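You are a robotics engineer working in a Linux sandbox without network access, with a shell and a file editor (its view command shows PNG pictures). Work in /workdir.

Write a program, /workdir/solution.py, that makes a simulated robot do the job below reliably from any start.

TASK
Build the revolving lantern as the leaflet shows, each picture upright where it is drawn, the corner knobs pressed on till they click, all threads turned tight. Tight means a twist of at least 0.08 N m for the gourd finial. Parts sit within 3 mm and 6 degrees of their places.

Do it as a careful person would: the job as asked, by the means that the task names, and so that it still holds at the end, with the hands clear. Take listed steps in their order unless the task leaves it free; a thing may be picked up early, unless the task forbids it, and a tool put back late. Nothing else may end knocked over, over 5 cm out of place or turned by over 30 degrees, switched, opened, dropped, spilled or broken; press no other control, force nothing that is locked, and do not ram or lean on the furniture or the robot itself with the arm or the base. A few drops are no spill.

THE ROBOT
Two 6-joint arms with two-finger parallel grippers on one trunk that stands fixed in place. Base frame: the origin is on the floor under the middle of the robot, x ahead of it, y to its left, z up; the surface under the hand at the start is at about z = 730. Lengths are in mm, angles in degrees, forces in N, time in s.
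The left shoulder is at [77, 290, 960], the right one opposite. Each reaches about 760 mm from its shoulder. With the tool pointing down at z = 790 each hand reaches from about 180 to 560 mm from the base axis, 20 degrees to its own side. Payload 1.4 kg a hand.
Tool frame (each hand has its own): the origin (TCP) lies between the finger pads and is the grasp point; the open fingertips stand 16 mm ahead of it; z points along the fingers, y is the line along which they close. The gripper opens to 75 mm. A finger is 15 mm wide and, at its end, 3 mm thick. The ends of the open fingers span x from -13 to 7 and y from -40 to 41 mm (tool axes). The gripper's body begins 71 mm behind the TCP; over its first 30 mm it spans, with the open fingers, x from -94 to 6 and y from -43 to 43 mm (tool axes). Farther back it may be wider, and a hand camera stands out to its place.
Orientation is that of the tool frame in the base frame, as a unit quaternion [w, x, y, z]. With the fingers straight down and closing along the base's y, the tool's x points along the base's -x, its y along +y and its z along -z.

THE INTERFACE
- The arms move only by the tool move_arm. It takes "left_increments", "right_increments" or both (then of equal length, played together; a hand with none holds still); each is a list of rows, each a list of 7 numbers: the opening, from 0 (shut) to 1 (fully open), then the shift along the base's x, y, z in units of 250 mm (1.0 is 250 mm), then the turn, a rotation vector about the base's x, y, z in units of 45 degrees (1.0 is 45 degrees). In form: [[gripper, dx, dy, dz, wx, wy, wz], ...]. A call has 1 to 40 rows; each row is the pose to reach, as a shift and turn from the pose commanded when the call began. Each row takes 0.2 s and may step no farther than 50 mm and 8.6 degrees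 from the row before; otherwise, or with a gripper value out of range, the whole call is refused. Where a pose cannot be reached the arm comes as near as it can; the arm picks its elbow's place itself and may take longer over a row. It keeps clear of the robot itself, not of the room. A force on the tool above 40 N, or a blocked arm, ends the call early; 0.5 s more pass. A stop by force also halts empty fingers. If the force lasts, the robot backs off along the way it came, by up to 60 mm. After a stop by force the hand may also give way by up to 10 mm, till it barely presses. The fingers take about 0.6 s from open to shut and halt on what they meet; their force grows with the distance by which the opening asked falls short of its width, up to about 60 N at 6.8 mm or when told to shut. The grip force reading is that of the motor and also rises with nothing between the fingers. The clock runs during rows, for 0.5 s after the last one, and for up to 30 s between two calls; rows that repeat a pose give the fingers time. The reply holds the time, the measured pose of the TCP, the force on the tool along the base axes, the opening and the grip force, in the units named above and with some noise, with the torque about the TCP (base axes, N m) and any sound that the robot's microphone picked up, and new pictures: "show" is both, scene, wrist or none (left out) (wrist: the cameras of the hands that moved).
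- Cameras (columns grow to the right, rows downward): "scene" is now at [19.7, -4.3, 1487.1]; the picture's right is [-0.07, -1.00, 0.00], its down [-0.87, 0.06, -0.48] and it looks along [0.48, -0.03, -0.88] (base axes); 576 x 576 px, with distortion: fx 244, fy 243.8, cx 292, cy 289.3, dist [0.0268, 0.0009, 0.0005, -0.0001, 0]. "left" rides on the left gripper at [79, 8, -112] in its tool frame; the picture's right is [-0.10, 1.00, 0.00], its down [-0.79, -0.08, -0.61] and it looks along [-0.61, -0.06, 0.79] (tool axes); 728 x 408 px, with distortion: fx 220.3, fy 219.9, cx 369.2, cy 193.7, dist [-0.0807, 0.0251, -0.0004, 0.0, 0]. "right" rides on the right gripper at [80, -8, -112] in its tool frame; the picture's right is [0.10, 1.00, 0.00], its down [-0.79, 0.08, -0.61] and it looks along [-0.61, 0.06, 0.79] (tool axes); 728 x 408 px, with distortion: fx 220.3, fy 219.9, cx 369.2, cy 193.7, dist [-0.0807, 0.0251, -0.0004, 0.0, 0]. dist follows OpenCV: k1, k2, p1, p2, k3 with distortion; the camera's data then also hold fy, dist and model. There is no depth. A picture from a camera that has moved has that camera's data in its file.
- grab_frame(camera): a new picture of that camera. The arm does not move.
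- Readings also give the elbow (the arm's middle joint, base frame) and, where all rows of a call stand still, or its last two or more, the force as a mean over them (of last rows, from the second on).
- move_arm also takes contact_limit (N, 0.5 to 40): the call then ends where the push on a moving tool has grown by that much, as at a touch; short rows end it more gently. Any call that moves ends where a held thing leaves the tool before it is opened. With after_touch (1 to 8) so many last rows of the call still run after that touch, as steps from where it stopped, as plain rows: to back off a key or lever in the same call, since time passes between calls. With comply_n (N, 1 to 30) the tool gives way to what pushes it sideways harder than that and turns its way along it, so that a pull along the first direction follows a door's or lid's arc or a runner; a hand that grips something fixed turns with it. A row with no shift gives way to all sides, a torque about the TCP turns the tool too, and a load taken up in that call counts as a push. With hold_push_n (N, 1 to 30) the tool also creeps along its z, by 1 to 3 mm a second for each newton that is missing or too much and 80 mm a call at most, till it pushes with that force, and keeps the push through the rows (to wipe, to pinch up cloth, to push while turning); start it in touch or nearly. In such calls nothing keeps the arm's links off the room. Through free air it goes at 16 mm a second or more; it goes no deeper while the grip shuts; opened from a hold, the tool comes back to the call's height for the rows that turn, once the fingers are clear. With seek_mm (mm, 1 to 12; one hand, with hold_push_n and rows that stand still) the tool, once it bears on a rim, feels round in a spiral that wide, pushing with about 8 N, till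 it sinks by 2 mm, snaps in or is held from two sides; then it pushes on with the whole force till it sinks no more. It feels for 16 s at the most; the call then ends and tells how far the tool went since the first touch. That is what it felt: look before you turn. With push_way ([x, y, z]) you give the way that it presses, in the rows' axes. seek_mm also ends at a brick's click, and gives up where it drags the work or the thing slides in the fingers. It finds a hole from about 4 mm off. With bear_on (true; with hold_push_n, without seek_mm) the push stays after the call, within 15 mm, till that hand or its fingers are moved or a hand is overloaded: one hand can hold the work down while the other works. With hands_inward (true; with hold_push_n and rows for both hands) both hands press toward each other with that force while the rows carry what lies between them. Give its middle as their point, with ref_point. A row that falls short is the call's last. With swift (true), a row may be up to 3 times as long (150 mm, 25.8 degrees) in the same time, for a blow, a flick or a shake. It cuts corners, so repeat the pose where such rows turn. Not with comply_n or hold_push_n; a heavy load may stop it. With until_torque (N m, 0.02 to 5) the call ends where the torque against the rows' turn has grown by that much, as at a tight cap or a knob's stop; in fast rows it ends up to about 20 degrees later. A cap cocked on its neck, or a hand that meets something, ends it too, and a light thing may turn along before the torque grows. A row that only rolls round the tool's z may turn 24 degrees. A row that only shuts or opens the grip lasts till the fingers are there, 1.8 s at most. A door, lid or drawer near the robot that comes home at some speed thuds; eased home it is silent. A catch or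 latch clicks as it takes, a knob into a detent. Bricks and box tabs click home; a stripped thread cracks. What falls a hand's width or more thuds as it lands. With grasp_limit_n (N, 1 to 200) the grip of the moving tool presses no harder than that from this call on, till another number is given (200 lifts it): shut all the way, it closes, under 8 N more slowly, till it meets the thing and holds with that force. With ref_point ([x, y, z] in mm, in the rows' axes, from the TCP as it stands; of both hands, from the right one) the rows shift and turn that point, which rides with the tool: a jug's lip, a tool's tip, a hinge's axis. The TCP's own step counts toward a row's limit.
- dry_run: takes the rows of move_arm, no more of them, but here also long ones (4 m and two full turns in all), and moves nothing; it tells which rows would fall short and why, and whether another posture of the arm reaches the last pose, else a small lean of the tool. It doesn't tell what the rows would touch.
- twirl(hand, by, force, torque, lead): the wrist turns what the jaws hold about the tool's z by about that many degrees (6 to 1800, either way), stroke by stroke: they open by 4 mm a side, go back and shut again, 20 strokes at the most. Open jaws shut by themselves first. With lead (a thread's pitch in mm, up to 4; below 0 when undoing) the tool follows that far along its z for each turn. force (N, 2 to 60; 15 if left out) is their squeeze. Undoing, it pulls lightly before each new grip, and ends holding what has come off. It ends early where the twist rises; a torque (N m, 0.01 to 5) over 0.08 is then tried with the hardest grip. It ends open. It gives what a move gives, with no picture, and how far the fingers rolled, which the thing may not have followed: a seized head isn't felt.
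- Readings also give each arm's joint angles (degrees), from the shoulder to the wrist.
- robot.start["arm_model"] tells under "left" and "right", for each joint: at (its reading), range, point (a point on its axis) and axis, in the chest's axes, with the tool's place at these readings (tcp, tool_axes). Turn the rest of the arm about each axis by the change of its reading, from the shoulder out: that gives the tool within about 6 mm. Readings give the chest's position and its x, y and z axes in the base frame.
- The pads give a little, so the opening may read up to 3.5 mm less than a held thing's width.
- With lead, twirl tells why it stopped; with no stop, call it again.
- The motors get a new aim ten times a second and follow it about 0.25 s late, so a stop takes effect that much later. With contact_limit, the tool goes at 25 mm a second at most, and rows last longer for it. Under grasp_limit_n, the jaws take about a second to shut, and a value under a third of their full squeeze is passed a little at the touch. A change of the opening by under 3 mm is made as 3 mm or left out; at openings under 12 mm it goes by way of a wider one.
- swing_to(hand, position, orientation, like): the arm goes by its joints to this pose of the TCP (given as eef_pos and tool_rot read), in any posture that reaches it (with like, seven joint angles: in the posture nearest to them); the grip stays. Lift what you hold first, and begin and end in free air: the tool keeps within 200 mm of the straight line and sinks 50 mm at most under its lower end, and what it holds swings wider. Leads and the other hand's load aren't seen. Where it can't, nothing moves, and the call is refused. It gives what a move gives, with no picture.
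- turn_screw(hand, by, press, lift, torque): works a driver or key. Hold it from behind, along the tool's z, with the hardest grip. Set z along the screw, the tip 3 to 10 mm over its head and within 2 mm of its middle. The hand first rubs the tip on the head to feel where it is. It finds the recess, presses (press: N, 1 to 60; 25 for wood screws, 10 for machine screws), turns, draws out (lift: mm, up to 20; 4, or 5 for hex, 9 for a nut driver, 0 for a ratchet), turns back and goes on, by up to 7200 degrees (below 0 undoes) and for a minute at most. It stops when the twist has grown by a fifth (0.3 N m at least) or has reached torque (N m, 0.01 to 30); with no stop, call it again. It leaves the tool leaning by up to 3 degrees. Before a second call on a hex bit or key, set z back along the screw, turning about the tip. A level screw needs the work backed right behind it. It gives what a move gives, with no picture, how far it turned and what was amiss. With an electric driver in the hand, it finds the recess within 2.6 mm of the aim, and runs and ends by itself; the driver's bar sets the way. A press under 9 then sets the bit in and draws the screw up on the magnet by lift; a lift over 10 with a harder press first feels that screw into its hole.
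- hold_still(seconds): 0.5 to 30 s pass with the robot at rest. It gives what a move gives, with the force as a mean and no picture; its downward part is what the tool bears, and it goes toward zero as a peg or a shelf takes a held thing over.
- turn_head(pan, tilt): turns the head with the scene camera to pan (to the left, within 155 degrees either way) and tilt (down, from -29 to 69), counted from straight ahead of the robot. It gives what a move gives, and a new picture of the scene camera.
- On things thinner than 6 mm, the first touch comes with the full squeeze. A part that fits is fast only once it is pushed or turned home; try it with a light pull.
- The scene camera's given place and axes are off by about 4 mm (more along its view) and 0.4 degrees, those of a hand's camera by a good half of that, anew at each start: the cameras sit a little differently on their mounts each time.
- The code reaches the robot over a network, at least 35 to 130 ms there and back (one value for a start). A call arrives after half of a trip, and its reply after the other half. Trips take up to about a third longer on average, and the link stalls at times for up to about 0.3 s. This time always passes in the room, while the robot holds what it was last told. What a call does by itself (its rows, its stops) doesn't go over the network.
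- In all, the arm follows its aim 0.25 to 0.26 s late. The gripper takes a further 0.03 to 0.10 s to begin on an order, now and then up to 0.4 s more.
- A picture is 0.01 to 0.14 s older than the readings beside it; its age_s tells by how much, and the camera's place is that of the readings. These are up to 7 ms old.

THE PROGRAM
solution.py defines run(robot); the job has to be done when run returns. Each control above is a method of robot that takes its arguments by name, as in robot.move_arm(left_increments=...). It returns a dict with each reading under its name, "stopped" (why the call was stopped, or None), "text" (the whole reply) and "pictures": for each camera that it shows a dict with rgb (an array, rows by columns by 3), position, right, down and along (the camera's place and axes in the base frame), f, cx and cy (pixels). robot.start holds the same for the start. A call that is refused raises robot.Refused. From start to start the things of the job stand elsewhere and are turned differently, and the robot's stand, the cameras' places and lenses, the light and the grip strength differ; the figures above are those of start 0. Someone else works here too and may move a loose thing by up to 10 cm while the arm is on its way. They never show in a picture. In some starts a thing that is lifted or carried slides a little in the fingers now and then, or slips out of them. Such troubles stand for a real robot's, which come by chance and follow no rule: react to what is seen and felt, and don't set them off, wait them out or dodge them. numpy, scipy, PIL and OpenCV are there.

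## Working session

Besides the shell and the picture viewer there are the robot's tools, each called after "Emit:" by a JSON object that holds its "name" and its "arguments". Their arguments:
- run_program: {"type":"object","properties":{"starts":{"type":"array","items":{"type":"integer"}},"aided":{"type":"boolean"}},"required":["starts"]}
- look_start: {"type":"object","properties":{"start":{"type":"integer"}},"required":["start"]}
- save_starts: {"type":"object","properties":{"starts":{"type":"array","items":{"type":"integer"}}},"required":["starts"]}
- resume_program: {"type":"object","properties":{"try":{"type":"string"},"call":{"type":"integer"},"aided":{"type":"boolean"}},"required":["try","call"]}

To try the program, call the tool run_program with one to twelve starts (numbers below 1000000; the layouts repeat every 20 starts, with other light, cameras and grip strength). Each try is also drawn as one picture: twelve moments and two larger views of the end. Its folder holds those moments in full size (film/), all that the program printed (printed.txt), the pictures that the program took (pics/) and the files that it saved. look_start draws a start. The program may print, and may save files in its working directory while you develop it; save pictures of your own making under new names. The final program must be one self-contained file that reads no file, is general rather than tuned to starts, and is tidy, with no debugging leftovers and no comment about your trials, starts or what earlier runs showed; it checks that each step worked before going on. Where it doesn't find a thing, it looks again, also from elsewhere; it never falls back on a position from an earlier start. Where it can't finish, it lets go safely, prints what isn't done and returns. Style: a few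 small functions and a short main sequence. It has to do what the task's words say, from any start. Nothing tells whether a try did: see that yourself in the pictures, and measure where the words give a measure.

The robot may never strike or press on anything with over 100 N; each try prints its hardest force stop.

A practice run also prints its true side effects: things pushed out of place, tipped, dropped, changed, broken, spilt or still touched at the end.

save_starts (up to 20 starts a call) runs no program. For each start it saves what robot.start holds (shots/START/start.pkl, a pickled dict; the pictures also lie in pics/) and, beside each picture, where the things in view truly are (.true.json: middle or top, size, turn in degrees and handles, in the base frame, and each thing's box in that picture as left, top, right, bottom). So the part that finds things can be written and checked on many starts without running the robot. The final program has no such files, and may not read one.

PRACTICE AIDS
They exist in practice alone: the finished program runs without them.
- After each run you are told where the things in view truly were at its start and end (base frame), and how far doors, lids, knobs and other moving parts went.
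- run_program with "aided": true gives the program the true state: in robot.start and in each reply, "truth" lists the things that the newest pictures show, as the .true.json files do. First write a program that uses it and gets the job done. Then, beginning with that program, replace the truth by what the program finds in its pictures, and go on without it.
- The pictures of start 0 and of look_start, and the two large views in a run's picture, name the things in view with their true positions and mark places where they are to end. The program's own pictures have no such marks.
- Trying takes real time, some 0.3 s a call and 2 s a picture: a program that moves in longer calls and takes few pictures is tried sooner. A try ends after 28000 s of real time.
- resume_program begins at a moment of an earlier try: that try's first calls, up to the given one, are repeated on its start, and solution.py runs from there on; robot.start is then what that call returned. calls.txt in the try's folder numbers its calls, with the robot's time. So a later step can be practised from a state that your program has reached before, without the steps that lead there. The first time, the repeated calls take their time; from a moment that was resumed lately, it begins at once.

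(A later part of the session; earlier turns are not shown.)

```bash
cd /workdir/dev/src; cat a_geom* b_see* c_parts*
```

```text
import contextlib
import dataclasses
import functools
import itertools

import cv2
import numpy as np
from scipy.linalg import block_diag
from scipy.spatial import ConvexHull
from scipy.spatial.transform import Rotation


# ---------------------------------------------------------------- poses (4 x 4, mm and degrees)

def pose(place=(0, 0, 0), turn=(0, 0, 0)):
    """A pose from a position and a rotation vector."""
    out = np.eye(4)
    out[:3, :3] = cv2.Rodrigues(np.radians(np.array(turn, float)))[0]
    out[:3, 3] = place
    return out


def at(x=0., y=0., z=0., yaw=0.):
    return pose((x, y, z), (0, 0, yaw))


def inv(frame):
    out = np.eye(4)
    out[:3, :3] = frame[:3, :3].T
    out[:3, 3] = -frame[:3, 3] @ frame[:3, :3]
    return out


def carry(frame, points):
    return np.asarray(points, float) @ frame[:3, :3].T + frame[:3, 3]


def turn_of(frame):
    return Rotation.from_matrix(frame[:3, :3]).as_rotvec(degrees=True)


def yaw_of(frame):
    return np.degrees(np.arctan2(frame[1, 0], frame[0, 0]))


def wrap(angle, period=360):
    return (angle + period / 2) % period - period / 2


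def norm(vectors):
    return np.linalg.norm(vectors, axis=-1)


def unit(vectors):
    return vectors / (norm(vectors)[..., None] + 1e-12)


# ---------------------------------------------------------------- solids

class Piece:
    """A convex solid."""

    def __init__(self, corners):
        self.corners = np.array(corners, float)
        hull = ConvexHull(self.corners)
        self.planes, self.faces = np.unique(hull.equations.round(6), axis=0), self.corners[hull.simplices]

    def outline(self, eye):
        """The closed chain of corners that bounds the solid as seen from eye."""
        rays = self.corners - eye
        ahead = unit(unit(rays).mean(0))
        across = unit(np.cross(ahead, (.36, .48, .8)))
        flat = rays @ np.c_[across, np.cross(ahead, across)] / np.maximum(rays @ ahead, 1e-3)[:, None]
        return self.corners[cv2.convexHull(flat.astype('f4'), returnPoints=False, clockwise=True)[:, 0]]

    def blocks(self, eye, points, reach):
        """Whether the sight lines to the points, taken reach times as long, pass through it."""
        start = self.planes[:, :3] @ eye + self.planes[:, 3]
        slope = (points - eye) @ self.planes[:, :3].T
        slope[np.abs(slope) < 1e-9] = 1e-9
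        cross = -start / slope
        enter = np.where(slope < 0, cross, 0).max(1)
        return enter < np.where(slope > 0, cross, reach).min(1).clip(max=reach)

    def cloud(self):
        """Points spread over its surface, about 6 mm apart."""
        count = int(np.ptp(self.corners, axis=0).max() / 6) + 1
        shares = np.array([(a, b, count - a - b) for a in range(count + 1) for b in range(count + 1 - a)]) / count
        points = (shares @ self.faces).reshape(-1, 3)
        return points[np.unique((points / 6).round(), axis=0, return_index=True)[1]]

    def gap(self, points):
        return (points @ self.planes[:, :3].T + self.planes[:, 3]).max(-1)


def ring(radius, z, x=0., y=0., count=32):
    angle = np.arange(count) * 2 * np.pi / count
    return np.c_[x + radius * np.cos(angle), y + radius * np.sin(angle), np.full(count, z)]


def oblong(half_x, half_y, z, x=0., y=0.):
    return np.array([(x + a * half_x, y + b * half_y, z) for a, b in ((1, 1), (-1, 1), (-1, -1), (1, -1))], float)


def turned(*profile, count=32):
    """A solid of revolution from (radius, z) pairs."""
    return Piece(np.vstack([ring(radius, z, count=count) for radius, z in profile]))


def block(half_x, half_y, low, high, x=0., y=0.):
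    return Piece(np.vstack([oblong(half_x, half_y, z, x, y) for z in (low, high)]))


# ---------------------------------------------------------------- pictures

def soft(value, low, high):
    return np.clip((value - low) / (high - low), 0, 1)


def red(rgb):
    r, g, b = np.moveaxis(rgb, -1, 0)
    return soft((r + b - 2 * g) / (r + g + b + 60), .01, .14) * soft((r - g) / (r + g + 40), .02, .12)


def lacquer(rgb):
    """Red paint in the light, against other colours and against the dark of a hole or a side."""
    return red(rgb) * soft(rgb[..., 0], 25, 130)


def yellow(rgb):
    r, g, b = np.moveaxis(rgb, -1, 0)
    return soft((np.minimum(r, g) - b) / (g + b + 30), .02, .18)


def gold(rgb):
    r, g, b = np.moveaxis(rgb, -1, 0)
    return soft((np.minimum(r, g) - b) / (g + b + 30), .1, .5)


def wood(rgb):
    r, g, b = np.moveaxis(rgb, -1, 0)
    return yellow(rgb) * (1 - soft((np.minimum(r, g) - b) / (g + b + 30), .36, .52))


def green(rgb):
    r, g, b = np.moveaxis(rgb, -1, 0)
    return soft((g - np.maximum(r, b)) / (g + r + 30), -.02, .16)


def blue(rgb):
    r, g, b = np.moveaxis(rgb, -1, 0)
    return soft((b - r) / (b + r + 30), .05, .3)


def pale(rgb):
    return 1 - soft(np.ptp(rgb, axis=-1) / (rgb.max(-1) + 30), .2, .35)


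def dark(rgb):
    return -bright(rgb)


def bright(rgb):
    return np.log(rgb.sum(-1) + 30)


def look_up(image, pixels):
    grid = np.clip(pixels, -9, 2000).astype('f4').reshape(len(pixels), -1, 2)
    found = cv2.remap(image, grid, None, cv2.INTER_LINEAR, borderMode=cv2.BORDER_REPLICATE)
    return found.reshape(pixels.shape[:-1] + image.shape[2:])


def colour_cast(data):
    """A camera's colour cast, from the dark greys in a picture, which are mostly the robot's own."""
    pixels = np.asarray(data['rgb'], 'f4')[::2, ::2].reshape(-1, 3) + .5
    pixels = pixels[(pixels[:, 1] > 20) & (pixels[:, 1] < 80)]
    hues, middle = np.log(pixels / pixels[:, 1:2]), np.zeros(3, 'f4')
    for width in (.25, .15, .1, .08, .06):
        middle = np.median(hues[np.abs(hues - middle).max(1) < width], 0)
    return np.exp(middle) / np.float32((1, 1, .98))


class Picture:
    """One picture with its lens; points are given in the camera's frame."""

    def __init__(self, data, cast=1):
        self.rgb, self.levels = np.asarray(data['rgb'], 'f4') / cast, {}
        self.focal = np.array([data['f'], data.get('fy', data['f'])])
        self.middle = np.array([data['cx'], data['cy']])
        self.dist = np.array(data.get('dist', np.zeros(5)), float)
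        self.size = np.array(self.rgb.shape[1::-1])
        self.free = np.ones(self.rgb.shape[:2], 'f4')
        self.eye = pose(data['position'])
        self.eye[:3, :3] = Rotation.from_matrix(np.c_[data['right'], data['down'], data['along']]).as_matrix()

    def pixels(self, points):
        flat = points[..., :2] / np.maximum(points[..., 2:], 1.)
        x, y = np.moveaxis(flat, -1, 0)
        r2 = x * x + y * y
        k1, k2, p1, p2, _ = self.dist
        skew = np.stack([2 * p1 * x * y + p2 * (r2 + 2 * x * x), p1 * (r2 + 2 * y * y) + 2 * p2 * x * y], -1)
        return (flat * (1 + k1 * r2 + k2 * r2 * r2)[..., None] + skew) * self.focal + self.middle

    def rays(self, pixels):
        lens = np.array([[self.focal[0], 0, self.middle[0]], [0, self.focal[1], self.middle[1]], [0, 0, 1]])
        flat = cv2.undistortPointsIter(np.array(pixels, float).reshape(-1, 1, 2), lens, self.dist, None, None,
                                       (cv2.TERM_CRITERIA_COUNT, 30, 0))[:, 0]
        return np.c_[flat, np.ones(len(flat))]

    def shows(self, pixels, margin=3):
        return ((pixels > margin) & (pixels < self.size - 1 - margin)).all(-1)

    def overlooks(self, points):
        """Whether it looks down steeply enough on points in the base frame to tell where they are."""
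        return unit(self.eye[:3, 3] - points)[..., 2] > .6

    def colours(self, pixels):
        return look_up(self.rgb, pixels)

    def level(self, pixels, tint, blur):
        if (tint, blur) not in self.levels:
            self.levels[tint, blur] = cv2.GaussianBlur(tint(self.rgb).astype('f4'), (0, 0), blur)
        return look_up(self.levels[tint, blur], pixels)

    def claim(self, shape, frame):
        """Marks the pixels of a thing that has been found, so that they count for no other."""
        for piece in shape.pieces:
            points = carry(inv(self.eye) @ frame, np.vstack([piece.corners, piece.cloud]))
            points = points[unit(points)[:, 2] > .35]
            if len(points):
                cv2.fillConvexPoly(self.free, cv2.convexHull(self.pixels(points).round().astype('i4')), 0.)

    def edges(self, pixels, outward, tint, width):
        """How far outward each pixel's edge lies, where the tint falls off, and how clear it is."""
        steps = np.arange(-width - 1.5, width + 1.6, .5)
        level = tint(self.colours(pixels[:, None] + outward[:, None] * steps[:, None]))
        fall = level[:, :-6] + level[:, 1:-5] + level[:, 2:-4] - level[:, 4:-2] - level[:, 5:-1] - level[:, 6:]
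        best = (fall * (1 - .3 * (steps[3:-3] / width) ** 2)).argmax(1)
        shift, clear = steps[3:-3][best], fall[np.arange(len(best)), best] / 3
        near = np.arange(-2, 2.1, .5)
        for _ in range(2):
            rgb = self.colours(pixels[:, None] + outward[:, None] * (shift[:, None] + near)[..., None])
            contrast = rgb[:, 0] - rgb[:, -1]
            share = ((rgb - rgb[:, -1:]) * contrast[:, None]).sum(-1) / (contrast ** 2).sum(-1).clip(1)[:, None]
            shift = shift + np.clip(share.clip(0, 1).sum(1) * .5 - 2.25, -.75, .75)
        return shift, soft(clear, .1, .4) * soft(norm(contrast), 8, 30)


class Shape:
    """A body of convex pieces, and flat marks on it: loops with the tint inside if counterclockwise from above.

    Both are given with the tint that sets them off, or pieces with None if their outline is not to be looked for.
    """

    def __init__(self, solids, marks=()):
        self.solids, self.marks = list(solids), list(marks)
        self.pieces = [piece for piece, _ in solids]

    def __add__(self, other):
        return Shape(self.solids + other.solids, self.marks + other.marks)

    def moved(self, frame, traced=True):
        return Shape([(Piece(carry(frame, piece.corners)), tint if traced else None) for piece, tint in self.solids],
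                     [(carry(frame, loop), tint) for loop, tint in self.marks if traced])

    def cloud(self):
        return np.vstack([piece.cloud for piece in self.pieces])

    def samples(self, picture, frame, covers=(), spacing=3.):
        """Visible points on its edges, their directions and tints; frame and covers are in the camera's frame."""
        eye = inv(frame)[:3, 3]
        loops = [(piece.outline(eye), tint, piece) for piece, tint in self.solids if tint]
        loops += [(loop, tint, None) for loop, tint in self.marks
                  if abs(unit(np.cross(loop[1] - loop[0], loop[2] - loop[1])) @ unit(loop.mean(0) - eye)) > .2]
        points, ways, tints = [np.zeros((0, 3))], [np.zeros((0, 3))], []
        for loop, tint, own in loops:
            sides = np.roll(loop, -1, 0) - loop
            sight = loop + sides / 2 - eye
            length = norm(np.cross(sides, unit(sight))) / norm(sight) * picture.focal[0]
            ends = np.r_[0, np.cumsum(length)]
            count = int(np.clip(ends[-1] / spacing, 10, 240))
            along = (np.arange(count) + .5) * ends[-1] / count
            side = np.searchsorted(ends, along) - 1
            point = loop[side] + sides[side] * ((along - ends[side]) / length[side])[:, None]
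            way = unit(sides[side])
            outside = point + unit(np.cross(point - eye, way)) * .004 * norm(point - eye)[:, None]
            seen = np.ones(count, bool)
            for piece in self.pieces:
                if piece is not own:
                    seen &= ~(piece.blocks(eye, outside, 9.) if own else piece.blocks(eye, point, .995))
            points.append(point[seen])
            ways.append(way[seen])
            tints += [tint] * seen.sum()
        points, ways, tints = np.vstack(points), np.vstack(ways), np.array(tints, object)
        ahead = carry(frame, points)
        seen = picture.shows(picture.pixels(ahead)) & (ahead[:, 2] > 10)
        seen &= ~hidden(ahead, covers)
        return points[seen], ways[seen], tints[seen]


def seen_from(frame, bodies):
    """Shapes with their frames, given in another frame."""
    return [(shape, frame @ place) for shape, place in bodies]


def hidden(points, covers, margin=.008):
    """Which points (camera frame) lie behind, or within an angle of, the covers: (shape, frame) pairs."""
    out = np.zeros(len(points), bool)
    nudges = margin * np.array([(1, 0, 0), (-1, 0, 0), (0, 1, 0), (0, -1, 0)])
    spread = (points + nudges[:, None] * points[:, 2:]).reshape(-1, 3)
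    for shape, frame in covers:
        back = inv(frame)
        local = carry(back, spread)
        for piece in shape.pieces:
            out |= piece.blocks(back[:3, 3], local, .995).reshape(4, -1).any(0)
    return out


def normals(picture, frame, points, ways):
    pixels = picture.pixels(carry(frame, points))
    way = unit(picture.pixels(carry(frame, points + .1 * ways)) - pixels)
    return pixels, np.c_[-way[:, 1], way[:, 0]]


def worth(picture, shape, frame, way, covers):
    """How much a picture would tell of a shape's shift along a way; all is given in the camera's frame."""
    points, ways, _ = shape.samples(picture, frame, covers)
    points, ways = carry(frame, points), ways @ frame[:3, :3].T
    distance = norm(points) / 170
    weights = np.minimum(distance ** 2, 1 / distance) * picture.shows(picture.pixels(points), 30)
    return (unit(np.cross(points, ways)) @ way) ** 2 @ weights


def rarity(outward):
    """Weights under which edges of a rare direction, such as a rod's ends, are not outvoted by the others."""
    weights = ((outward @ outward.T) ** 8).sum(1) ** -.6
    return weights / weights.sum()


def fit(picture, shape, place, spread, start, covers=(), widths=(4, 3, 2, 1.5)):
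    """Fits unknowns of covariance spread so that the shape's edges meet those in the picture.

    place(unknowns) is the shape's frame in the camera's. Blur may shift all edges of a tint a little in or out.
    Returns the unknowns, their covariance and the share of the edges that was found.
    """
    points, ways, tints = shape.samples(picture, place(start), covers)
    if len(points) < 8:
        return start, spread, 0.
    count, kinds = len(start), list(dict.fromkeys(tints))
    swell = np.array([tints == tint for tint in kinds], float).T
    prior = block_diag(np.linalg.inv(spread), np.eye(len(kinds)) / .25 ** 2)
    x = np.r_[start, np.zeros(len(kinds))]
    for width in widths:
        pixels, outward = normals(picture, place(x[:count]), points, ways)
        shift, weight = np.zeros(len(pixels)), np.zeros(len(pixels))
        for tint in kinds:
            these = tints == tint
            shift[these], weight[these] = picture.edges(pixels[these], outward[these], tint, width)
        shift -= swell @ x[count:]
        nudged = np.array([picture.pixels(carry(place(x[:count] + step), points)) for step in .01 * np.eye(count)])
        slopes = np.c_[((nudged - pixels) * outward).sum(-1).T / .01, swell]
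        step = np.zeros(len(x))
        for scale in np.geomspace(width / 2, width / 5, 4):
            trust = weight / (1 + ((shift - slopes @ step) / scale) ** 2) / max(scale, .6) ** 2
            information = prior + slopes.T @ (slopes * trust[:, None])
            step = np.linalg.solve(information, slopes.T @ (trust * shift) - prior @ x)
        x = x + step
    share = rarity(outward) @ ((np.abs(shift - slopes @ step) < .8) & (weight > .25))
    return x[:count], np.linalg.inv(information)[:count, :count], share


def search(picture, shape, frames, covers=(), reach=2.5):
    """How well the shape matches the picture in each of many frames near to the first."""
    points, ways, tints = shape.samples(picture, frames[0], covers, spacing=6.)
    if not len(points):
        return np.zeros(len(frames))
    turns, places = frames[:, :3, :3].transpose(0, 2, 1), frames[:, None, :3, 3]
    pixels = picture.pixels(points @ turns + places)
    way = unit(picture.pixels((points + .1 * ways) @ turns + places) - pixels)
    outward = np.stack([-way[..., 1], way[..., 0]], -1) * reach
    score, weights = np.zeros(len(frames)), rarity(outward[0] / reach)
    for tint in set(tints):
        these = tints == tint
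        inner, outer = (picture.level(pixels[:, these] + side * outward[:, these], tint, reach / 2) for side in (-1, 1))
        counts = picture.shows(pixels[:, these]) * look_up(picture.free, pixels[:, these] - outward[:, these])
        score += ((inner - outer).clip(-.3, .6) * counts) @ weights[these]
    return score


def poses(twists):
    """Many poses at once, from rows of a shift and a rotation vector."""
    out = np.tile(np.eye(4), (len(twists), 1, 1))
    out[:, :3, :3], out[:, :3, 3] = Rotation.from_rotvec(twists[:, 3:], degrees=True).as_matrix(), twists[:, :3]
    return out


def find(picture, shape, place, spread, covers=()):
    """Like fit, for one shape, but first tries many values of the unknowns."""
    frame = place(np.zeros(len(spread)))
    nudged = [inv(frame) @ place(step) for step in .1 * np.eye(len(spread))]
    slopes = np.array([np.r_[change[:3, 3], turn_of(change)] for change in nudged]) / .1
    draws = np.random.default_rng(0).normal(size=(1500, len(spread))) @ np.linalg.cholesky(spread).T
    draws[0], best = 0, np.zeros(len(spread))
    for scale, reach in ((1.2, 3.), (.3, 2.)):
        trials = best + scale * draws
        best = trials[search(picture, shape, frame @ poses(trials @ slopes), covers, reach).argmax()]
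    found = fit(picture, shape, place, spread, best, covers)
    for scale in (.1, .2, .3, .45, .6):
        if found[2] < .88:
            trials = found[0] + scale * draws[1:]
            start = trials[search(picture, shape, frame @ poses(trials @ slopes), covers, 1.2).argmax()]
            again = fit(picture, shape, place, spread, start, covers, (2.5, 2, 1.5, 1.5))
            found = again if again[2] > found[2] + .04 else found
    return found


def sharpen(picture, shape, frame):
    """The best score of an upright shape near a frame, and the frame that gives it."""
    trials = frame @ poses(np.random.default_rng(0).uniform(-1, 1, (400, 6)) * (6, 6, 0, 0, 0, 7))
    scores = search(picture, shape, inv(picture.eye) @ trials, reach=1.2)
    return scores.max(), trials[scores.argmax()]


def hunt(picture, shape, tint, period, spots, count):
    """Tries an upright shape on the spots where its tint shows. Returns the best distinct scores and frames."""
    back, step = inv(picture.eye), min(period, 15)
    ahead = carry(back, spots[:, None] + np.outer((.2, .5, .85), (0, 0, shape.cloud[:, 2].max())))
    pixels = picture.pixels(ahead)
    tinted = picture.level(pixels, tint, 2.5) * look_up(picture.free, pixels) > .2
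    spots = spots[(tinted & picture.shows(pixels) & (ahead[..., 2] > 80)).any(1) & picture.overlooks(spots)]
    tiles, scores, frames, found = spots[:, :2] // 120, [np.zeros(0)], [np.zeros((0, 4, 4))], []
    for tile in np.unique(tiles, axis=0):
        near = spots[(tiles == tile).all(1)]
        near = near[norm(near - near.mean(0)).argsort()]
        for yaw in np.arange(0, period, step / 2 if period > 90 else step):
            frames.append(poses(np.c_[near, np.tile((0, 0, yaw), (len(near), 1))]))
            scores.append(search(picture, shape, back @ frames[-1], reach=2.))
    scores, frames = np.hstack(scores), np.vstack(frames)
    while len(scores) and len(found) < count:
        found.append(sharpen(picture, shape, frames[scores.argmax()]))
        apart = norm(frames[:, :2, 3] - found[-1][1][:2, 3]) > 25
        scores, frames = scores[apart], frames[apart]
    return sorted(found, key=lambda entry: -entry[0])


def confirm(pictures, shape, frame):
    """How much all the pictures speak for an upright shape near a frame, and the frame that they agree on."""
    merit, frames, weights = 0, [frame], [1e-9]
    for picture in (picture for picture in pictures if picture.overlooks(frame[:3, 3])):
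        pixels = picture.pixels(carry(inv(picture.eye) @ frame, shape.cloud))
        inside = picture.shows(pixels)
        score, best = sharpen(picture, shape, frame)
        merit += score * inside.mean() - .1 * (inside * look_up(picture.free, pixels)).mean()
        frames.append(best)
        weights.append(max(score * inside.mean(), .01) ** 3)
    place = np.average([best[:3, 3] for best in frames], 0, weights)
    return merit, at(*place, yaw_of(frames[np.argmax(weights)]))


# ---------------------------------------------------------------- the parts, each in its own frame with z up

TABLE, TRAY, DECK = 730., 736., 754.
CORNERS = ((60, 60), (-60, 60), (-60, -60), (60, -60))
WELLS = ((0, 33), (0, -33))

BASE = Shape([(block(75, 75, -14, 0), None), (block(75, 75, -.1, 0), lacquer), (block(2, 36, -1, 2.5, 74.5), None)], [
    (loop[::-1], lacquer) for loop in [oblong(4.5, 35, 0, 70), ring(4.05, 0)]
    + [oblong(5.1, 5.1, 0, *corner) for corner in CORNERS] + [ring(19.6, 0, *well) for well in WELLS]])
CANDLE = Shape([(turned((17.5, 0), (19, 1.5), (19, 25)), None)], [(ring(18.7, 25), bright)])
SPINDLE = Shape([(turned((6, 12), (6, 99)), yellow), (turned((2.5, 0), (4, 3), (4, 12)), yellow),
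                 (turned((2.7, 99), (2.7, 117), (1, 122)), None)])
SPINDLE_HOLDER = Shape([(turned((15, 0), (15, 10)), None)])
DRUM = Shape([(turned((7, 53), (7, 64)), yellow), (turned((40.5, 0), (40.5, 52)), None)],
             [(ring(38.8, 52)[::-1], bright), (ring(3, 64)[::-1], bright)])
DRUM_AFAR = Shape([(turned((7, 53), (7, 64)), yellow), (turned((40.5, 0), (40.5, 52)), None)], [(ring(37, 52), dark)]
                  + [(carry(at(yaw=yaw), oblong(14, 2.5, 52.5, 22)), tint) for yaw in (0, 120, 240) for tint in (yellow, bright)])
WHEEL = Shape([(turned((40, 0), (40, 7)), yellow), (turned((7, 0), (7, 17)), None)], [(ring(7, 17), red), (ring(3, 17)[::-1], lacquer)])
GROOVE = ((9.05, -1.8, 13), (9.05, -1.8, 131), (9.05, 1.8, 131), (9.05, 1.8, 13))
POST = Shape([(block(9, 9, 12, 138), yellow), (Piece([*oblong(3.5, 3.5, 0), *block(5, 5, 2, 12).corners]), yellow),
              (turned((4, 138), (4, 152), (1.5, 160)), yellow)],
             [(carry(at(yaw=yaw), GROOVE), bright) for yaw in (0, 90, 180, 270)])
POST_HOLDER = Shape([(block(12, 12, 0, 10), yellow)])
FIELD = ((-46.5, -1.55, 6), (46.5, -1.55, 6), (46.5, -1.55, 118), (-46.5, -1.55, 118))
PANELS = {tint: Shape([(Piece([*oblong(52, 1.5, 0), *block(54.5, 1.5, 4, 124).corners]), yellow)],
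                      [(oblong(50, 1.5, 124.1), bright)] + [(carry(at(yaw=yaw), FIELD), tint) for yaw in (0, 180)])
          for tint in (red, gold, blue, green)}
STILE = Shape([(block(4, 1.5, 4, 124, x=-50.5), wood)])
RACK = Shape([(block(43, 6, 0, 10), None)])
ROOF = Shape([(block(75, 75, 0, 8), None), (block(75, 75, 7.9, 8), lacquer), (turned((8.5, 8), (8.5, 20)), None),
              (turned((3, 20), (3, 30)), None)],
             [(loop[::-1], lacquer) for x, y in CORNERS for loop in (ring(4.6, 8, x, y), oblong(20, 20, 8, x * .483, y * .483))])
KNOB = Shape([(turned((9, 0), (9, 11), (7.6, 16), (4.3, 21.5)), gold)])
FINIAL = Shape([(turned((11.5, 0), (12.5, 12), (6.5, 19)), gold), (turned((6, 19), (8.2, 24.4), (6.5, 28), (1, 34)), gold)])

FINGER = [(x, y, z) for z, low, high, thick in ((16, -3, 7, 3), (-14, -19, 7, 13), (-48, -45, 7, 24.5), (-71, -48, 7, 24.5))
          for x in (low, high) for y in (0, thick)]
FINGERS = [Shape([(Piece(np.array(FINGER) * (1, side, 1)), None)]) for side in (1, -1)]
PALM = Shape([(Piece([(x, y, z) for x in (-94, 7) for y in (-46, 46) for z in (-67, -240)]), None)])
HOUSING = Shape([(Piece([(x, y, z) for x, z in ((97, -96), (113, -117), (80, -150), (0, -200), (0, -110))
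                         for y in (-32, 32)]), None)])
BALL = 60 * unit(np.array([way for way in itertools.product(range(-2, 3), repeat=3) if max(map(abs, way)) == 2], float))
STAND = Shape([(block(125, 440, 800, 866, x=38), None)] + [(Piece([*ring(58, 860, 60, y, 12), *ring(58, 1200, 60, y, 12)]), None) for y in (300, -300)])


def hand(width):
    """The gripper's shapes with their frames in the tool's frame."""
    return [(FINGERS[0], at(y=width / 2)), (FINGERS[1], at(y=-width / 2)), (PALM, at())]
```

```bash
cd /workdir/dev/src; cat d_arm* e_hand*
```

```text
# ---------------------------------------------------------------- the arms

JOINTS = [0, 1, 3, 4, 5, 6]
DOWN = pose(turn=(0, 180, 0))
OPENING = 75.
PINCH = (2, 0, 9)
BACKLASH = np.array([.18, .08, .05, .03, .1, .06])
FRICTION = np.array([.37, 1.35, .7, .5, .72, .6])
STIFFNESS = np.array([80, 80, 80, 10, 10, 10])
HOME = np.array([0, 24.4, 81, 74.5, 89.4, 0])

# What an arm learns from pictures: its joints' offsets, its camera's shift and turn on the mount, the passing play of the
# joints, the shift of the whole arm, the lantern's place and yaw, the shift and turn of a part in the fingers, and its tilt.
OFFSET, MOUNT, PLAY, SHIFT, SITE, SLIP, TILT = (slice(*ends) for ends in itertools.pairwise((0, 6, 12, 18, 21, 24, 30, 32)))
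SIGMAS = np.array([.4, .4, .5, 2.4, 1.4, 2.6, 2, 2, 2, .2, .2, .2, .1, .15, .15, .22, .14, .12, 1.8, 1.8, 2.2, *np.ones(9), .3, .35])


class Trouble(Exception):
    """A step that did not work."""


class Lost(Trouble):
    """The lantern is not where it was."""


class Arm:
    """One arm. Its joints' true angles differ from the readings by offsets that are learnt from pictures."""

    def __init__(self, robot, side):
        self.robot, self.side = robot, side
        model, chest = robot.start['arm_model'][side], np.array(robot.start['chest position'])
        self.zero, self.limits = np.array(model['at'])[JOINTS], np.array(model['range'], float)[JOINTS]
        self.limits += (3, -3)
        self.limits[2, 0] = 22
        self.pivots, self.axes = np.array(model['point'])[JOINTS] + chest, unit(np.array(model['axis'])[JOINTS])
        self.rest = pose(model['tcp'] + chest)
        self.rest[:3, :3] = Rotation.from_matrix(np.transpose(model['tool_axes'])).as_matrix()
        self.camera, self.cast = Picture(robot.start['pictures'][side]), colour_cast(robot.start['pictures'][side])
        self.mount = inv(self.rest) @ self.camera.eye
        self.read, self.sent, self.slack = self.zero.copy(), self.zero.copy(), np.zeros(6)
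        self.lead, self.ways = np.array([-FRICTION, FRICTION]), np.ones(6)
        self.opening = self.width = min(robot.start[side + '_gripper_width'], OPENING)
        self.reply, self.load, self.caught, self.stale, self.mate = robot.start, [], False, False, None
        self.home_slopes, self.sighted = self.chain(HOME)[1][:3], self.zero
        self.errors, self.spread = np.zeros(len(SIGMAS)), np.diag(SIGMAS ** 2)
        self.errors[SHIFT], self.errors[TILT] = (1, 0, -6), (.2 * np.sign(self.pivots[0, 1]), -.7)

    def links(self, angles):
        """The tool's pose at these angles, a point on each joint's axis, and the axes."""
        frame, pivots, axes = np.eye(4), np.zeros((6, 3)), np.zeros((6, 3))
        for j, change in enumerate(angles - self.zero):
            pivots[j], axes[j] = carry(frame, self.pivots[j]), frame[:3, :3] @ self.axes[j]
            swing = pose(turn=self.axes[j] * change)
            swing[:3, 3] = self.pivots[j] - swing[:3, :3] @ self.pivots[j]
            frame = frame @ swing
        return frame @ self.rest, pivots, axes

    def chain(self, angles):
        """The tool's pose at these angles, and how it moves for each degree of each joint."""
        frame, pivots, axes = self.links(angles)
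        return frame, np.c_[np.radians(np.cross(axes, frame[:3, 3] - pivots)), axes].T

    def truly(self, angles, errors=None):
        """Like chain, but where the tool truly is at these readings, which are about right at the home pose."""
        errors = self.errors if errors is None else errors
        frame, slopes = self.chain(angles + errors[OFFSET] + errors[PLAY] - self.slack)
        frame = pose(self.pivots[0], (*errors[TILT], 0)) @ pose(-self.pivots[0]) @ frame
        frame[:3, 3] += errors[SHIFT] - self.home_slopes @ errors[OFFSET]
        return frame, slopes

    def tool(self, errors=None):
        return self.truly(self.read, errors)[0]

    def lens(self, errors=None):
        """The camera's pose in the tool's frame."""
        shift, turn = (self.errors if errors is None else errors)[MOUNT].reshape(2, 3)
        return pose(shift) @ self.mount @ pose(turn=turn)

    def eye(self, errors=None):
        return self.tool(errors) @ self.lens(errors)

    def heading(self, point):
        """The direction from the shoulder to a point."""
        return np.degrees(np.arctan2(*(point[:2] - self.pivots[0, :2])[::-1]))

    def solve(self, goal, angles=None):
        """The readings at which the tool truly is at goal, leaning where it must, and its miss in mm and degrees."""
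        if angles is None:
            heading = self.heading(goal[:3, 3])
            roll = wrap(heading - yaw_of(goal @ pose(turn=(0, 180, 0))))
            angles = np.array([heading * self.axes[0, 2], 30, 80, 50, 90, np.clip(roll, -110, 110) * self.axes[0, 2]])
        weights, (low, high) = np.array([1, 1, 1, .7, .7, .7]), self.limits.T
        for _ in range(20):
            frame, slopes = self.truly(angles)
            miss = np.r_[goal[:3, 3] - frame[:3, 3], turn_of(goal @ inv(frame))]
            slopes, free = slopes * weights[:, None], np.ones(6, bool)
            for _ in range(3):
                step = np.linalg.solve(slopes.T @ slopes * np.outer(free, free) + .01 * np.eye(6),
                                       slopes.T @ (miss * weights) * free)
                stuck = (angles <= low) & (step < 0) | (angles >= high) & (step > 0)
                if not stuck.any():
                    break
                free &= ~stuck
            if np.abs(step).max() < .004:
                break
            angles = np.clip(angles + step * min(1, 25 / np.abs(step).max()), low, high)
        return angles, norm(miss)

    def series(self, goals, angles=None):
        """The readings for poses that are taken in turn."""
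        return [angles := self.solve(goal, angles)[0] for goal in goals]

    def note(self, reply):
        """Takes in a reply; the TCP's reading refines the rounded joint angles."""
        angles = np.array(reply[self.side + '_joint angles'])[JOINTS]
        frame, slopes = self.chain(angles)
        slopes = slopes[:3]
        miss = reply[self.side + '_eef_pos'] - frame[:3, 3]
        angles = angles + slopes.T @ np.linalg.solve(slopes @ slopes.T + 6 * np.eye(3), miss)
        self.slack = np.clip(self.slack + angles - self.read, -BACKLASH, BACKLASH)
        self.read, self.reply, self.width = angles, reply, reply[self.side + '_gripper_width']
        self.caught |= 'snap' in reply['text']

    def send(self, path, still=3, **options):
        """Plays a list of commanded joint angles, a row each."""
        if self.stale:
            self.rebase()
        path = [np.clip(angles, *(self.limits + (-2.5, 2.5)).T) for angles in path]
        rows, last = [], self.sent
        for angles in path:
            before, after = self.chain(last)[0], self.chain(angles)[0]
            count = int(max(norm(after[:3, 3] - before[:3, 3]) / 42, norm(turn_of(after @ inv(before))) / 7.5)) + 1
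            rows += list(np.linspace(last, angles, count + 1)[1:])
            last = angles
        rows += [last] * still
        while rows:
            start, steps = self.chain(self.sent)[0], []
            while rows and len(steps) < 40 and (not steps or norm(steps[-1][4:]) < 3.3):
                self.sent = rows.pop(0)
                frame = self.chain(self.sent)[0]
                steps.append([float(self.opening / OPENING), *((frame[:3, 3] - start[:3, 3]) / 250).tolist(),
                              *(turn_of(frame @ inv(start)) / 45).tolist()])
            self.note(self.robot.move_arm(**{self.side + '_increments': steps}, **options))
            hitch = self.reply['stopped'] or 'out of reach' in self.reply['text'] and 'out of reach'
            if hitch:
                for arm in (self, self.mate):
                    arm.note(self.reply)
                    arm.sent, arm.stale = arm.read, True
                raise Trouble(f'{self.side} arm stopped: {hitch}')

    def reaches(self, stops):
        """Asks the robot whether the arm keeps clear of its trunk through these joint readings."""
        start, rows, turn = self.chain(self.sent)[0], [], np.zeros(3)
        for angles in (*np.linspace(self.read, stops[0], 7)[1:], *stops[1:]):
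            frame = self.chain(angles + (0, 2, 1, -.5, 0, 0))[0]
            short = turn_of(frame @ inv(start))
            turn = min(short, short - 360 * unit(short), key=lambda way: norm(way - turn))
            rows.append([.5, *((frame[:3, 3] - start[:3, 3]) / 250).tolist(), *(turn / 45).tolist()])
        text = self.robot.dry_run(**{self.side + '_increments': rows})['text']
        return 'short' not in text or 'other arm' in text

    def follow(self, path, free=True, still=3, **options):
        """Leads the joints' readings along path, each pushed just far enough ahead to beat its friction."""
        path = np.array([self.read, *path])
        moves = np.diff(path, axis=0)
        ways = np.zeros_like(moves)
        for i in range(len(moves)):
            ahead = path[min(i + 3, len(moves))] - path[i]
            ways[i] = np.where(np.abs(ahead) > .03, np.sign(ahead), ways[i - 1])
        leads = self.lead.mean(0) + ways * (self.lead[1] - self.lead[0]) / 2
        slack = functools.reduce(lambda slack, move: np.clip(slack + move, -BACKLASH, BACKLASH), moves, self.slack)
        self.send(path[1:] + leads, still, **options)
        self.slack = slack
        if free:
            moved = (self.read - path[max(0, len(path) - 6)]) * ways[-1] > .12
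            short = (path[-1] - self.read) * ways[-1] > .06
            change = np.clip(path[-1] - self.read, -1, 1) * np.where(moved, .4, short * .8)
            self.lead[0] += change * np.where(ways[-1] < 0, 1, .15)
            self.lead[1] += change * np.where(ways[-1] > 0, 1, .15)

    def line(self, goal, step):
        """Joint readings along the straight line from where the tool is to goal."""
        start, angles, path = self.tool(), self.read, []
        shift, turn = goal[:3, 3] - start[:3, 3], turn_of(goal @ inv(start))
        count = int(max(norm(shift), norm(turn) * 5) / step) + 1
        for share in np.arange(1, count + 1) / count:
            frame = pose(turn=turn * share) @ start
            frame[:3, 3] = start[:3, 3] + shift * share
            angles, miss = self.solve(frame, angles)
            path.append(angles)
        if miss > 15:
            raise Trouble(f'{self.side} arm cannot reach {goal[:3, 3].round()}')
        return path

    def move(self, goal, step=15., **options):
        """Goes straight to goal, slowing down at the end."""
        path = self.line(goal, step)
        last = path[-2] if len(path) > 1 else self.read
        self.follow(path[:-1] + [last + (path[-1] - last) * share for share in (.5, .8, 1)], **options)

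    def balls(self, angles):
        """The middles of four balls that hold the elbow, the forearm and the wrist."""
        pivots = self.links(angles)[1]
        return np.array([pivots[2], pivots[2:4].mean(0), pivots[3], pivots[4]])

    def gap(self, angles, cloud, width, load=()):
        """How far the arm and its load keep from the points of cloud, the robot's stand and the trays."""
        tool, bodies = self.truly(angles)[0], [*hand(width), (HOUSING, at()), *load]
        own = np.vstack([carry(tool @ frame, piece.corners) for shape, frame in bodies[2:] for piece in shape.pieces])
        skin = np.vstack([own, carry(tool, HOUSING.cloud[::5]), carry(tool, PALM.cloud[::15])])
        gaps = [own[:, 2].min() - TRAY] + [piece.gap(skin).min() for piece in STAND.pieces]
        gaps += [norm(cloud - ball).min() - norm(BALL[0]) for ball in self.balls(angles)]
        cloud = cloud[norm(cloud - tool[:3, 3]) < 260]
        if len(cloud):
            gaps += [piece.gap(carry(inv(tool @ frame), cloud)).min() for shape, frame in bodies for piece in shape.pieces]
        return min(gaps)

    def route(self, stops):
        """Joint readings for each row of a way through stops, eased at each."""
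        path = []
        for start, end in zip(stops, stops[1:]):
            before, after = self.chain(start)[0], self.chain(end)[0]
            rows = max(np.abs((end - start) / (5, 5, 6, 7, 7, 7.5)).max(), norm(turn_of(after @ inv(before))) / 7,
                       norm(after[:3, 3] - before[:3, 3]) / 38)
            if rows > .02:
                speeds = np.minimum(np.arange(1., rows + 3.5), 3)
                speeds = np.minimum(speeds, speeds[::-1])
                path += [start + (end - start) * share for share in np.cumsum(speeds) / speeds.sum()]
        return path or [stops[-1]]

    def raised(self, angles, height):
        frame = self.truly(angles)[0]
        return angles if frame[2, 3] > height else self.solve(at(z=height - frame[2, 3]) @ frame, angles)[0]

    def swing(self, end, cloud):
        """Goes by the joints, as high as it takes to clear the points of cloud."""
        def gaps(path):
            return [self.gap(angles, cloud, max(self.width, self.opening), self.load) for angles in path]

        wanted, best = min(22, min(gaps([self.read, end])) - 1), None
        low = min(self.chain(angles)[0][2, 3] for angles in (self.read, end))
        for height in np.r_[0, np.arange(low + 40, 1130, 35)]:
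            path = self.route([self.read, self.raised(self.read, height), self.raised(end, height), end])
            fine = np.vstack([np.linspace(a, b, 3)[1:] for a, b in zip([self.read, *path], path)])
            least = min(gaps(fine))
            if best is None or least > best[0]:
                best = least, path
            if least >= wanted:
                break
        log('swing', self.side, round(wanted), round(best[0]), round(height), len(best[1]))
        if best[0] < min(wanted, 5):
            raise Trouble(f'{self.side} arm finds no free way')
        self.follow(best[1])

    def stoop(self, goal, point, axis=(0, 0, 1), rise=28., free=True):
        """Brings a point of the tool straight along axis until the tool is at goal.

        On the way the tool turns a little about that point, so that every joint is under way and none sticks.
        """
        end = self.solve(goal, self.read)[0]
        slopes = self.truly(end)[1]
        turns = np.array(list(itertools.product(np.arange(-2, 2.1, .5), repeat=3)))
        twists = np.c_[np.radians(np.cross(goal[:3, :3] @ point, turns)) - rise * np.array(axis), turns]
        moves = np.linalg.solve(slopes.T @ slopes + .002 * np.eye(6), slopes.T @ twists.T).T
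        merits = np.abs(moves).min(1).clip(max=1.1) - .06 * norm(turns) + .3 * (moves * self.ways > 0).all(1)
        move = moves[merits.argmax()]
        self.ways = np.sign(move)
        path = end + self.ways * BACKLASH - self.slack - np.linspace(1, 0, int(rise / 4) + 1)[:, None] * move
        back = np.array(self.route([self.read, path[0]])) + np.where(path[0] > self.read, self.lead[1], self.lead[0])
        self.send([*back, *(path + np.where(move > 0, self.lead[1], self.lead[0]))])
        self.slack = self.ways * BACKLASH
        log('   stoop', move, path[-1] - self.read, self.lead[(move > 0).astype(int), range(6)], end)
        if free:
            short = (path[-1] - self.read).clip(-1.5, 1.5)
            self.lead[(move > 0).astype(int), range(6)] += .9 * short - .55 * short.clip(-.35, .35)

    def settle(self, goal, within=2.2):
        """Stoops along the fingers until their pinch is where goal has it."""
        lead = self.lead.copy()
        for _ in range(4):
            self.stoop(goal, PINCH, -goal[:3, 2])
            log('settle', carry(self.tool(), PINCH) - carry(goal, PINCH))
            if norm(carry(goal, PINCH) - carry(self.tool(), PINCH)) < within:
                return
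        self.lead = lead

    def loaded(self, angles, force, point=(0, 0, 0)):
        """The angles to ask for, so that the joints' springs bear down on a point of the tool with a force."""
        frame, slopes = self.truly(angles)
        levers = slopes[2] + np.radians(np.cross(slopes[3:].T, frame[:3, :3] @ point))[:, 2]
        return angles - force * np.degrees(np.degrees(levers) / 1000 / STIFFNESS)

    def press(self, point, forces, **options):
        self.send([self.loaded(self.read, force, point) for force in forces], **options)

    def rebase(self):
        """Makes the commanded pose a known one again, after the robot has changed it by itself."""
        frame = self.chain(self.read)[0]
        with contextlib.suppress(self.robot.Refused):
            reply = self.robot.swing_to(hand=self.side, position=frame[:3, 3].tolist(), like=np.insert(self.read, 2, 0).tolist(),
                                        orientation=np.roll(Rotation.from_matrix(frame[:3, :3]).as_quat(), 1).tolist())
            self.sent, self.stale = self.read, False
            self.note(reply)

    def grip(self, width, **options):
        """Moves the fingers, with the arm's joints eased so that they stay where they are."""
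        self.opening = width
        self.send([self.read + self.lead.mean(0)], still=6, **options)
        return self.width

    def site(self, errors=None):
        """The lantern's frame, on the deck of its base."""
        x, y, yaw = (self.errors if errors is None else errors)[SITE]
        return at(x, y, DECK, yaw)

    def bodies(self):
        """The shapes of the hand and its load, with their frames in the tool's."""
        return [*hand(self.width), (HOUSING, at()), *self.load]

    def cloud(self, angles):
        tool = self.truly(angles)[0]
        return np.vstack([carry(tool @ frame, shape.cloud[::3]) for shape, frame in self.bodies()]
                         + [ball + BALL for ball in self.balls(angles)])

    def forget(self, unknowns, values, sigmas):
        self.errors[unknowns], self.spread[unknowns], self.spread[:, unknowns] = values, 0, 0
        self.spread[unknowns, unknowns] = np.diag(np.square(sigmas))

    def expect(self, site, shift, turn):
        self.forget(SITE, (*site[:2, 3], yaw_of(site)), (shift, shift, turn))

    @contextlib.contextmanager
    def unlearning(self):
        """Afterwards the arm keeps only where it saw the lantern."""
        errors, spread = self.errors.copy(), self.spread.copy()
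        try:
            yield
        finally:
            site, self.errors, self.spread = self.site(), errors, spread
            self.expect(site, 4, 2)

    def photo(self):
        """A new picture. What was known of the joints' play fades as far as they have moved since the last."""
        keep = np.ones(len(SIGMAS))
        keep[PLAY], self.sighted = .8 * np.exp(-np.abs(self.read - self.sighted).max() / 15), self.read
        self.errors, self.spread = keep * self.errors, np.outer(keep, keep) * self.spread + np.diag((1 - keep ** 2) * SIGMAS ** 2)
        return Picture(self.robot.grab_frame(camera=self.side)['pictures'][self.side], self.cast)

    def learn(self, picture, shape, place, covers, unknowns, *doubts):
        """Learns from a shape whose frame in the camera's is place(errors). Tells whether it was seen.

        Some unknowns may have changed by the first of the doubts; a further one is taken if it fits clearly better.
        The covers, which may hide it, are given in the camera's frame.
        """
        best = None, None, .32
        for doubt in doubts:
            spread = self.spread.copy()
            spread[unknowns, unknowns] += np.diag(np.square(doubt))
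            found = find(picture, shape, lambda x: place(self.errors + x), spread, covers)
            merit = found[2] - (unknowns == SLIP) * max(found[0] @ np.linalg.solve(spread, found[0]) - 10, 0) / 25
            log('learn', self.side, 'slip' if unknowns == SLIP else 'site', round(found[2], 2), (self.errors + found[0])[unknowns], round(merit, 2), (self.errors + found[0])[:9])
            best = (*found[:2], merit) if merit > best[2] + .1 else best
            if best[2] > .8:
                break
        if best[0] is not None:
            self.errors, self.spread = self.errors + best[0], best[1]
        return best[0] is not None

    def sight(self, picture, shape, covers=(), drift=0.):
        """Learns from a picture of the lantern, which may have drifted by some mm. Tells whether it was seen."""
        covers = seen_from(inv(self.lens()), [*covers, *hand(self.width)])
        return self.learn(picture, shape, lambda errors: inv(self.eye(errors)) @ self.site(errors), covers, SITE,
                          (drift, drift, drift / 2))


# ---------------------------------------------------------------- kinds of parts, and how to grip them

@dataclasses.dataclass(eq=False)
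class Kind:
    """How a kind of part is handled; heights are in its own frame."""
    name: str
    shape: Shape
    tint: object                # what shows at its middle
    period: float               # it is gripped and set alike after this turn about z
    pinch: float                # height of the grip
    width: float                # what the jaws then hold
    opening: float
    squeeze: float
    pitches: tuple              # how far the fingers may lean from the vertical, the best first
    depth: float                # how far it goes down into its seat
    lean: float = .3            # how crooked it may stand
    holder: Shape = Shape([])
    shifts: tuple = ((0, 0),)   # places of the grip, ahead and up, the best first
    aside: float = 0.           # how far from its side it is looked at
    front: Shape = None         # what the camera sees of it in the hand, if not all
    skirt: float = 0.           # how far it reaches down past the part of it that enters
    proud: float = 0.           # how far it stays above its seat until it is pressed or turned home
    threaded: bool = False      # whether it catches at the first touch of its seat
    cants: tuple = (0,)         # how far the fingers may lean sideways to reach it
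    relief: float = 1.          # how far a picture may correct its height
    traced: bool = False        # whether its edges help to find the lantern afterwards


def panel(picture, tint):
    return Kind(picture + ' panel', PANELS[tint], tint, 180, 113, 3, 28, 30, (37, 44, 30, 50, 57, 23), 126, 3., RACK,
                ((0, 0), (12, 0), (-20, 0)), aside=60, front=STILE, cants=(0, 7, -7, 14, -14), traced=True)


# In the order in which they are told apart best.
KINDS = {kind.name: kind for kind in (
    Kind('roof', ROOF, red, 90, 17, 16.5, 36, 50, (0, 15, 30, 40), 22, traced=True),
    panel('moon', blue), panel('star', red), panel('lotus', green),
    Kind('post', POST, yellow, 90, 108, 18, 40, 40, (20, 30, 10, 0, 40), 12, 1., POST_HOLDER, ((0, 0), (0, 15)), traced=True),
    panel('carp', gold),
    Kind('wheel', WHEEL, gold, 15, 16, 14, 32, 20, (0, 15, 30), 12, shifts=((-1, 0),)),
    Kind('drum', DRUM, yellow, 15, 61, 14, 32, 20, (0, 15, 30, 45), 23, shifts=((-1.5, 0),), skirt=53),
    Kind('spindle', SPINDLE, yellow, 15, 78, 12, 36, 30, (20, 10, 30, 0, 40, -10), 12, 1., SPINDLE_HOLDER),
    Kind('candle', CANDLE, pale, 15, 23, 38, 58, 22, (0, 15, -15, 30, -25), 12),
    Kind('finial', FINIAL, gold, 15, 13, 24.5, 44, 20, (0, 10, -10), 8, shifts=((-2, 0),), proud=6, threaded=True, relief=2.5),
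    Kind('knob', KNOB, gold, 15, 12, 18, 38, 40, (0, 10, 20, 30, 40, -10), 14, proud=2.5, relief=1.6))}


@dataclasses.dataclass(eq=False)
class Part:
    kind: Kind
    frame: np.ndarray           # where it stands, or stood before it was taken
    arm: Arm = None             # the arm that is to take it
    taken: np.ndarray = None    # its frame in the tool's as it was gripped
    held: np.ndarray = None     # the same now, while it is in the hand
    twists: tuple = ()          # the torques with which it was turned so far

    @property
    def free(self):
        """Whether it is neither in the hand nor caught on the lantern."""
        return self.held is None and not self.arm.caught


@dataclasses.dataclass
class Plan:
    """A way to move a part: its frame and its seat as turned for the grip, and the tool's poses in the part's frame."""
    effort: float
    frame: np.ndarray
    seat: np.ndarray
    look: np.ndarray
    pick: np.ndarray
    grip: np.ndarray


def aim(point, yaw, pitch=0., back=0., cant=0.):
    """The tool's pose with the fingertips' pinch on a point or back from it, pitched towards yaw and canted sideways."""
    return at(*point, yaw) @ pose(turn=(cant, 0, 0)) @ pose(turn=(0, -pitch, 0)) @ DOWN @ at(z=-back) @ at(*-np.array(PINCH))


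def effort(arm, goals, cloud, width, strict):
    """How awkward it is for the arm to take these poses in turn."""
    total, angles = 0, None
    for goal in goals:
        angles, miss = arm.solve(goal, angles)
        room = np.minimum(angles - arm.limits[:, 0], arm.limits[:, 1] - angles)
        total += strict * miss + (np.maximum(10 - room, 0) ** 2).sum() / 10 + abs(angles[5]) / 60
        total += max(angles[2] - 134, 0) ** 2 / 4 + max(55 - angles[2], 0) ** 2 / 30
        if miss > 15:
            return total + 1000
        total += max(12 - arm.gap(angles, cloud, width), 0) ** 2
    return total


def picks(arm, kind, frame, point, pitch, cloud):
    """The effort, the pose to look from and the pose to grip in, for more and more canted grips until one is easy."""
    for cant in kind.cants:
        pick = aim(point, 0, pitch, cant=cant)
        take = effort(arm, [frame @ pick, at(z=25) @ frame @ pick], cloud, kind.opening, 15)
        for side in {kind.aside, -kind.aside} if take < 1000 else ():
            look = pick @ at(0, side, -70)
            yield take + 3 * abs(cant) + effort(arm, [frame @ look], cloud, kind.opening, 3) / 2, look, pick
        if take < 30:
            return


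def plans(arm, part, seat, cloud):
    """Ways to grip a part and to set it into a seat of the lantern, the easiest first."""
    kind, found, yaws = part.kind, [], np.arange(0, 360, max(part.kind.period, 30))
    rises = kind.depth + kind.skirt + 30, max(20 - kind.pinch, 0)
    for (rank, pitch), (place, (along, up)) in itertools.product(enumerate(kind.pitches), enumerate(kind.shifts)):
        if len(found) > 8 and min(plan.effort for plan in found) < 3 * (rank + place):
            continue
        point = along, 0, kind.pinch + up
        grip = aim(point, 0, pitch)
        sets = [effort(arm, [arm.site() @ seat @ at(z=rise, yaw=yaw) @ grip for rise in rises], cloud, kind.width + 12, 80)
                for yaw in yaws]
        for frame in (part.frame @ at(yaw=yaw) for yaw in yaws if min(sets) < 1000):
            for cost, look, pick in sorted(picks(arm, kind, frame, point, pitch, cloud), key=lambda entry: entry[0])[:1]:
                found.append(Plan(cost + min(sets) + 3 * (rank + place), frame, seat @ at(yaw=yaws[np.argmin(sets)]), look, pick, grip))
    return sorted(found, key=lambda plan: plan.effort)


def locate(arm, picture, shape, frame, sigmas, covers=(), pivot=0.):
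    """Refines a shape's frame from a picture, all in the tool's frame. Returns it and the share of edges found."""
    back = inv(arm.lens())

    def moved(x):
        return frame @ at(z=pivot) @ pose(x[:3], x[3:]) @ at(z=-pivot)

    covers = seen_from(back, [*covers, *hand(arm.width)])
    x, _, share = find(picture, shape, lambda x: back @ moved(x), np.diag(np.square(sigmas)), covers)
    log('locate', round(share, 2), x)
    return moved(x), share
```

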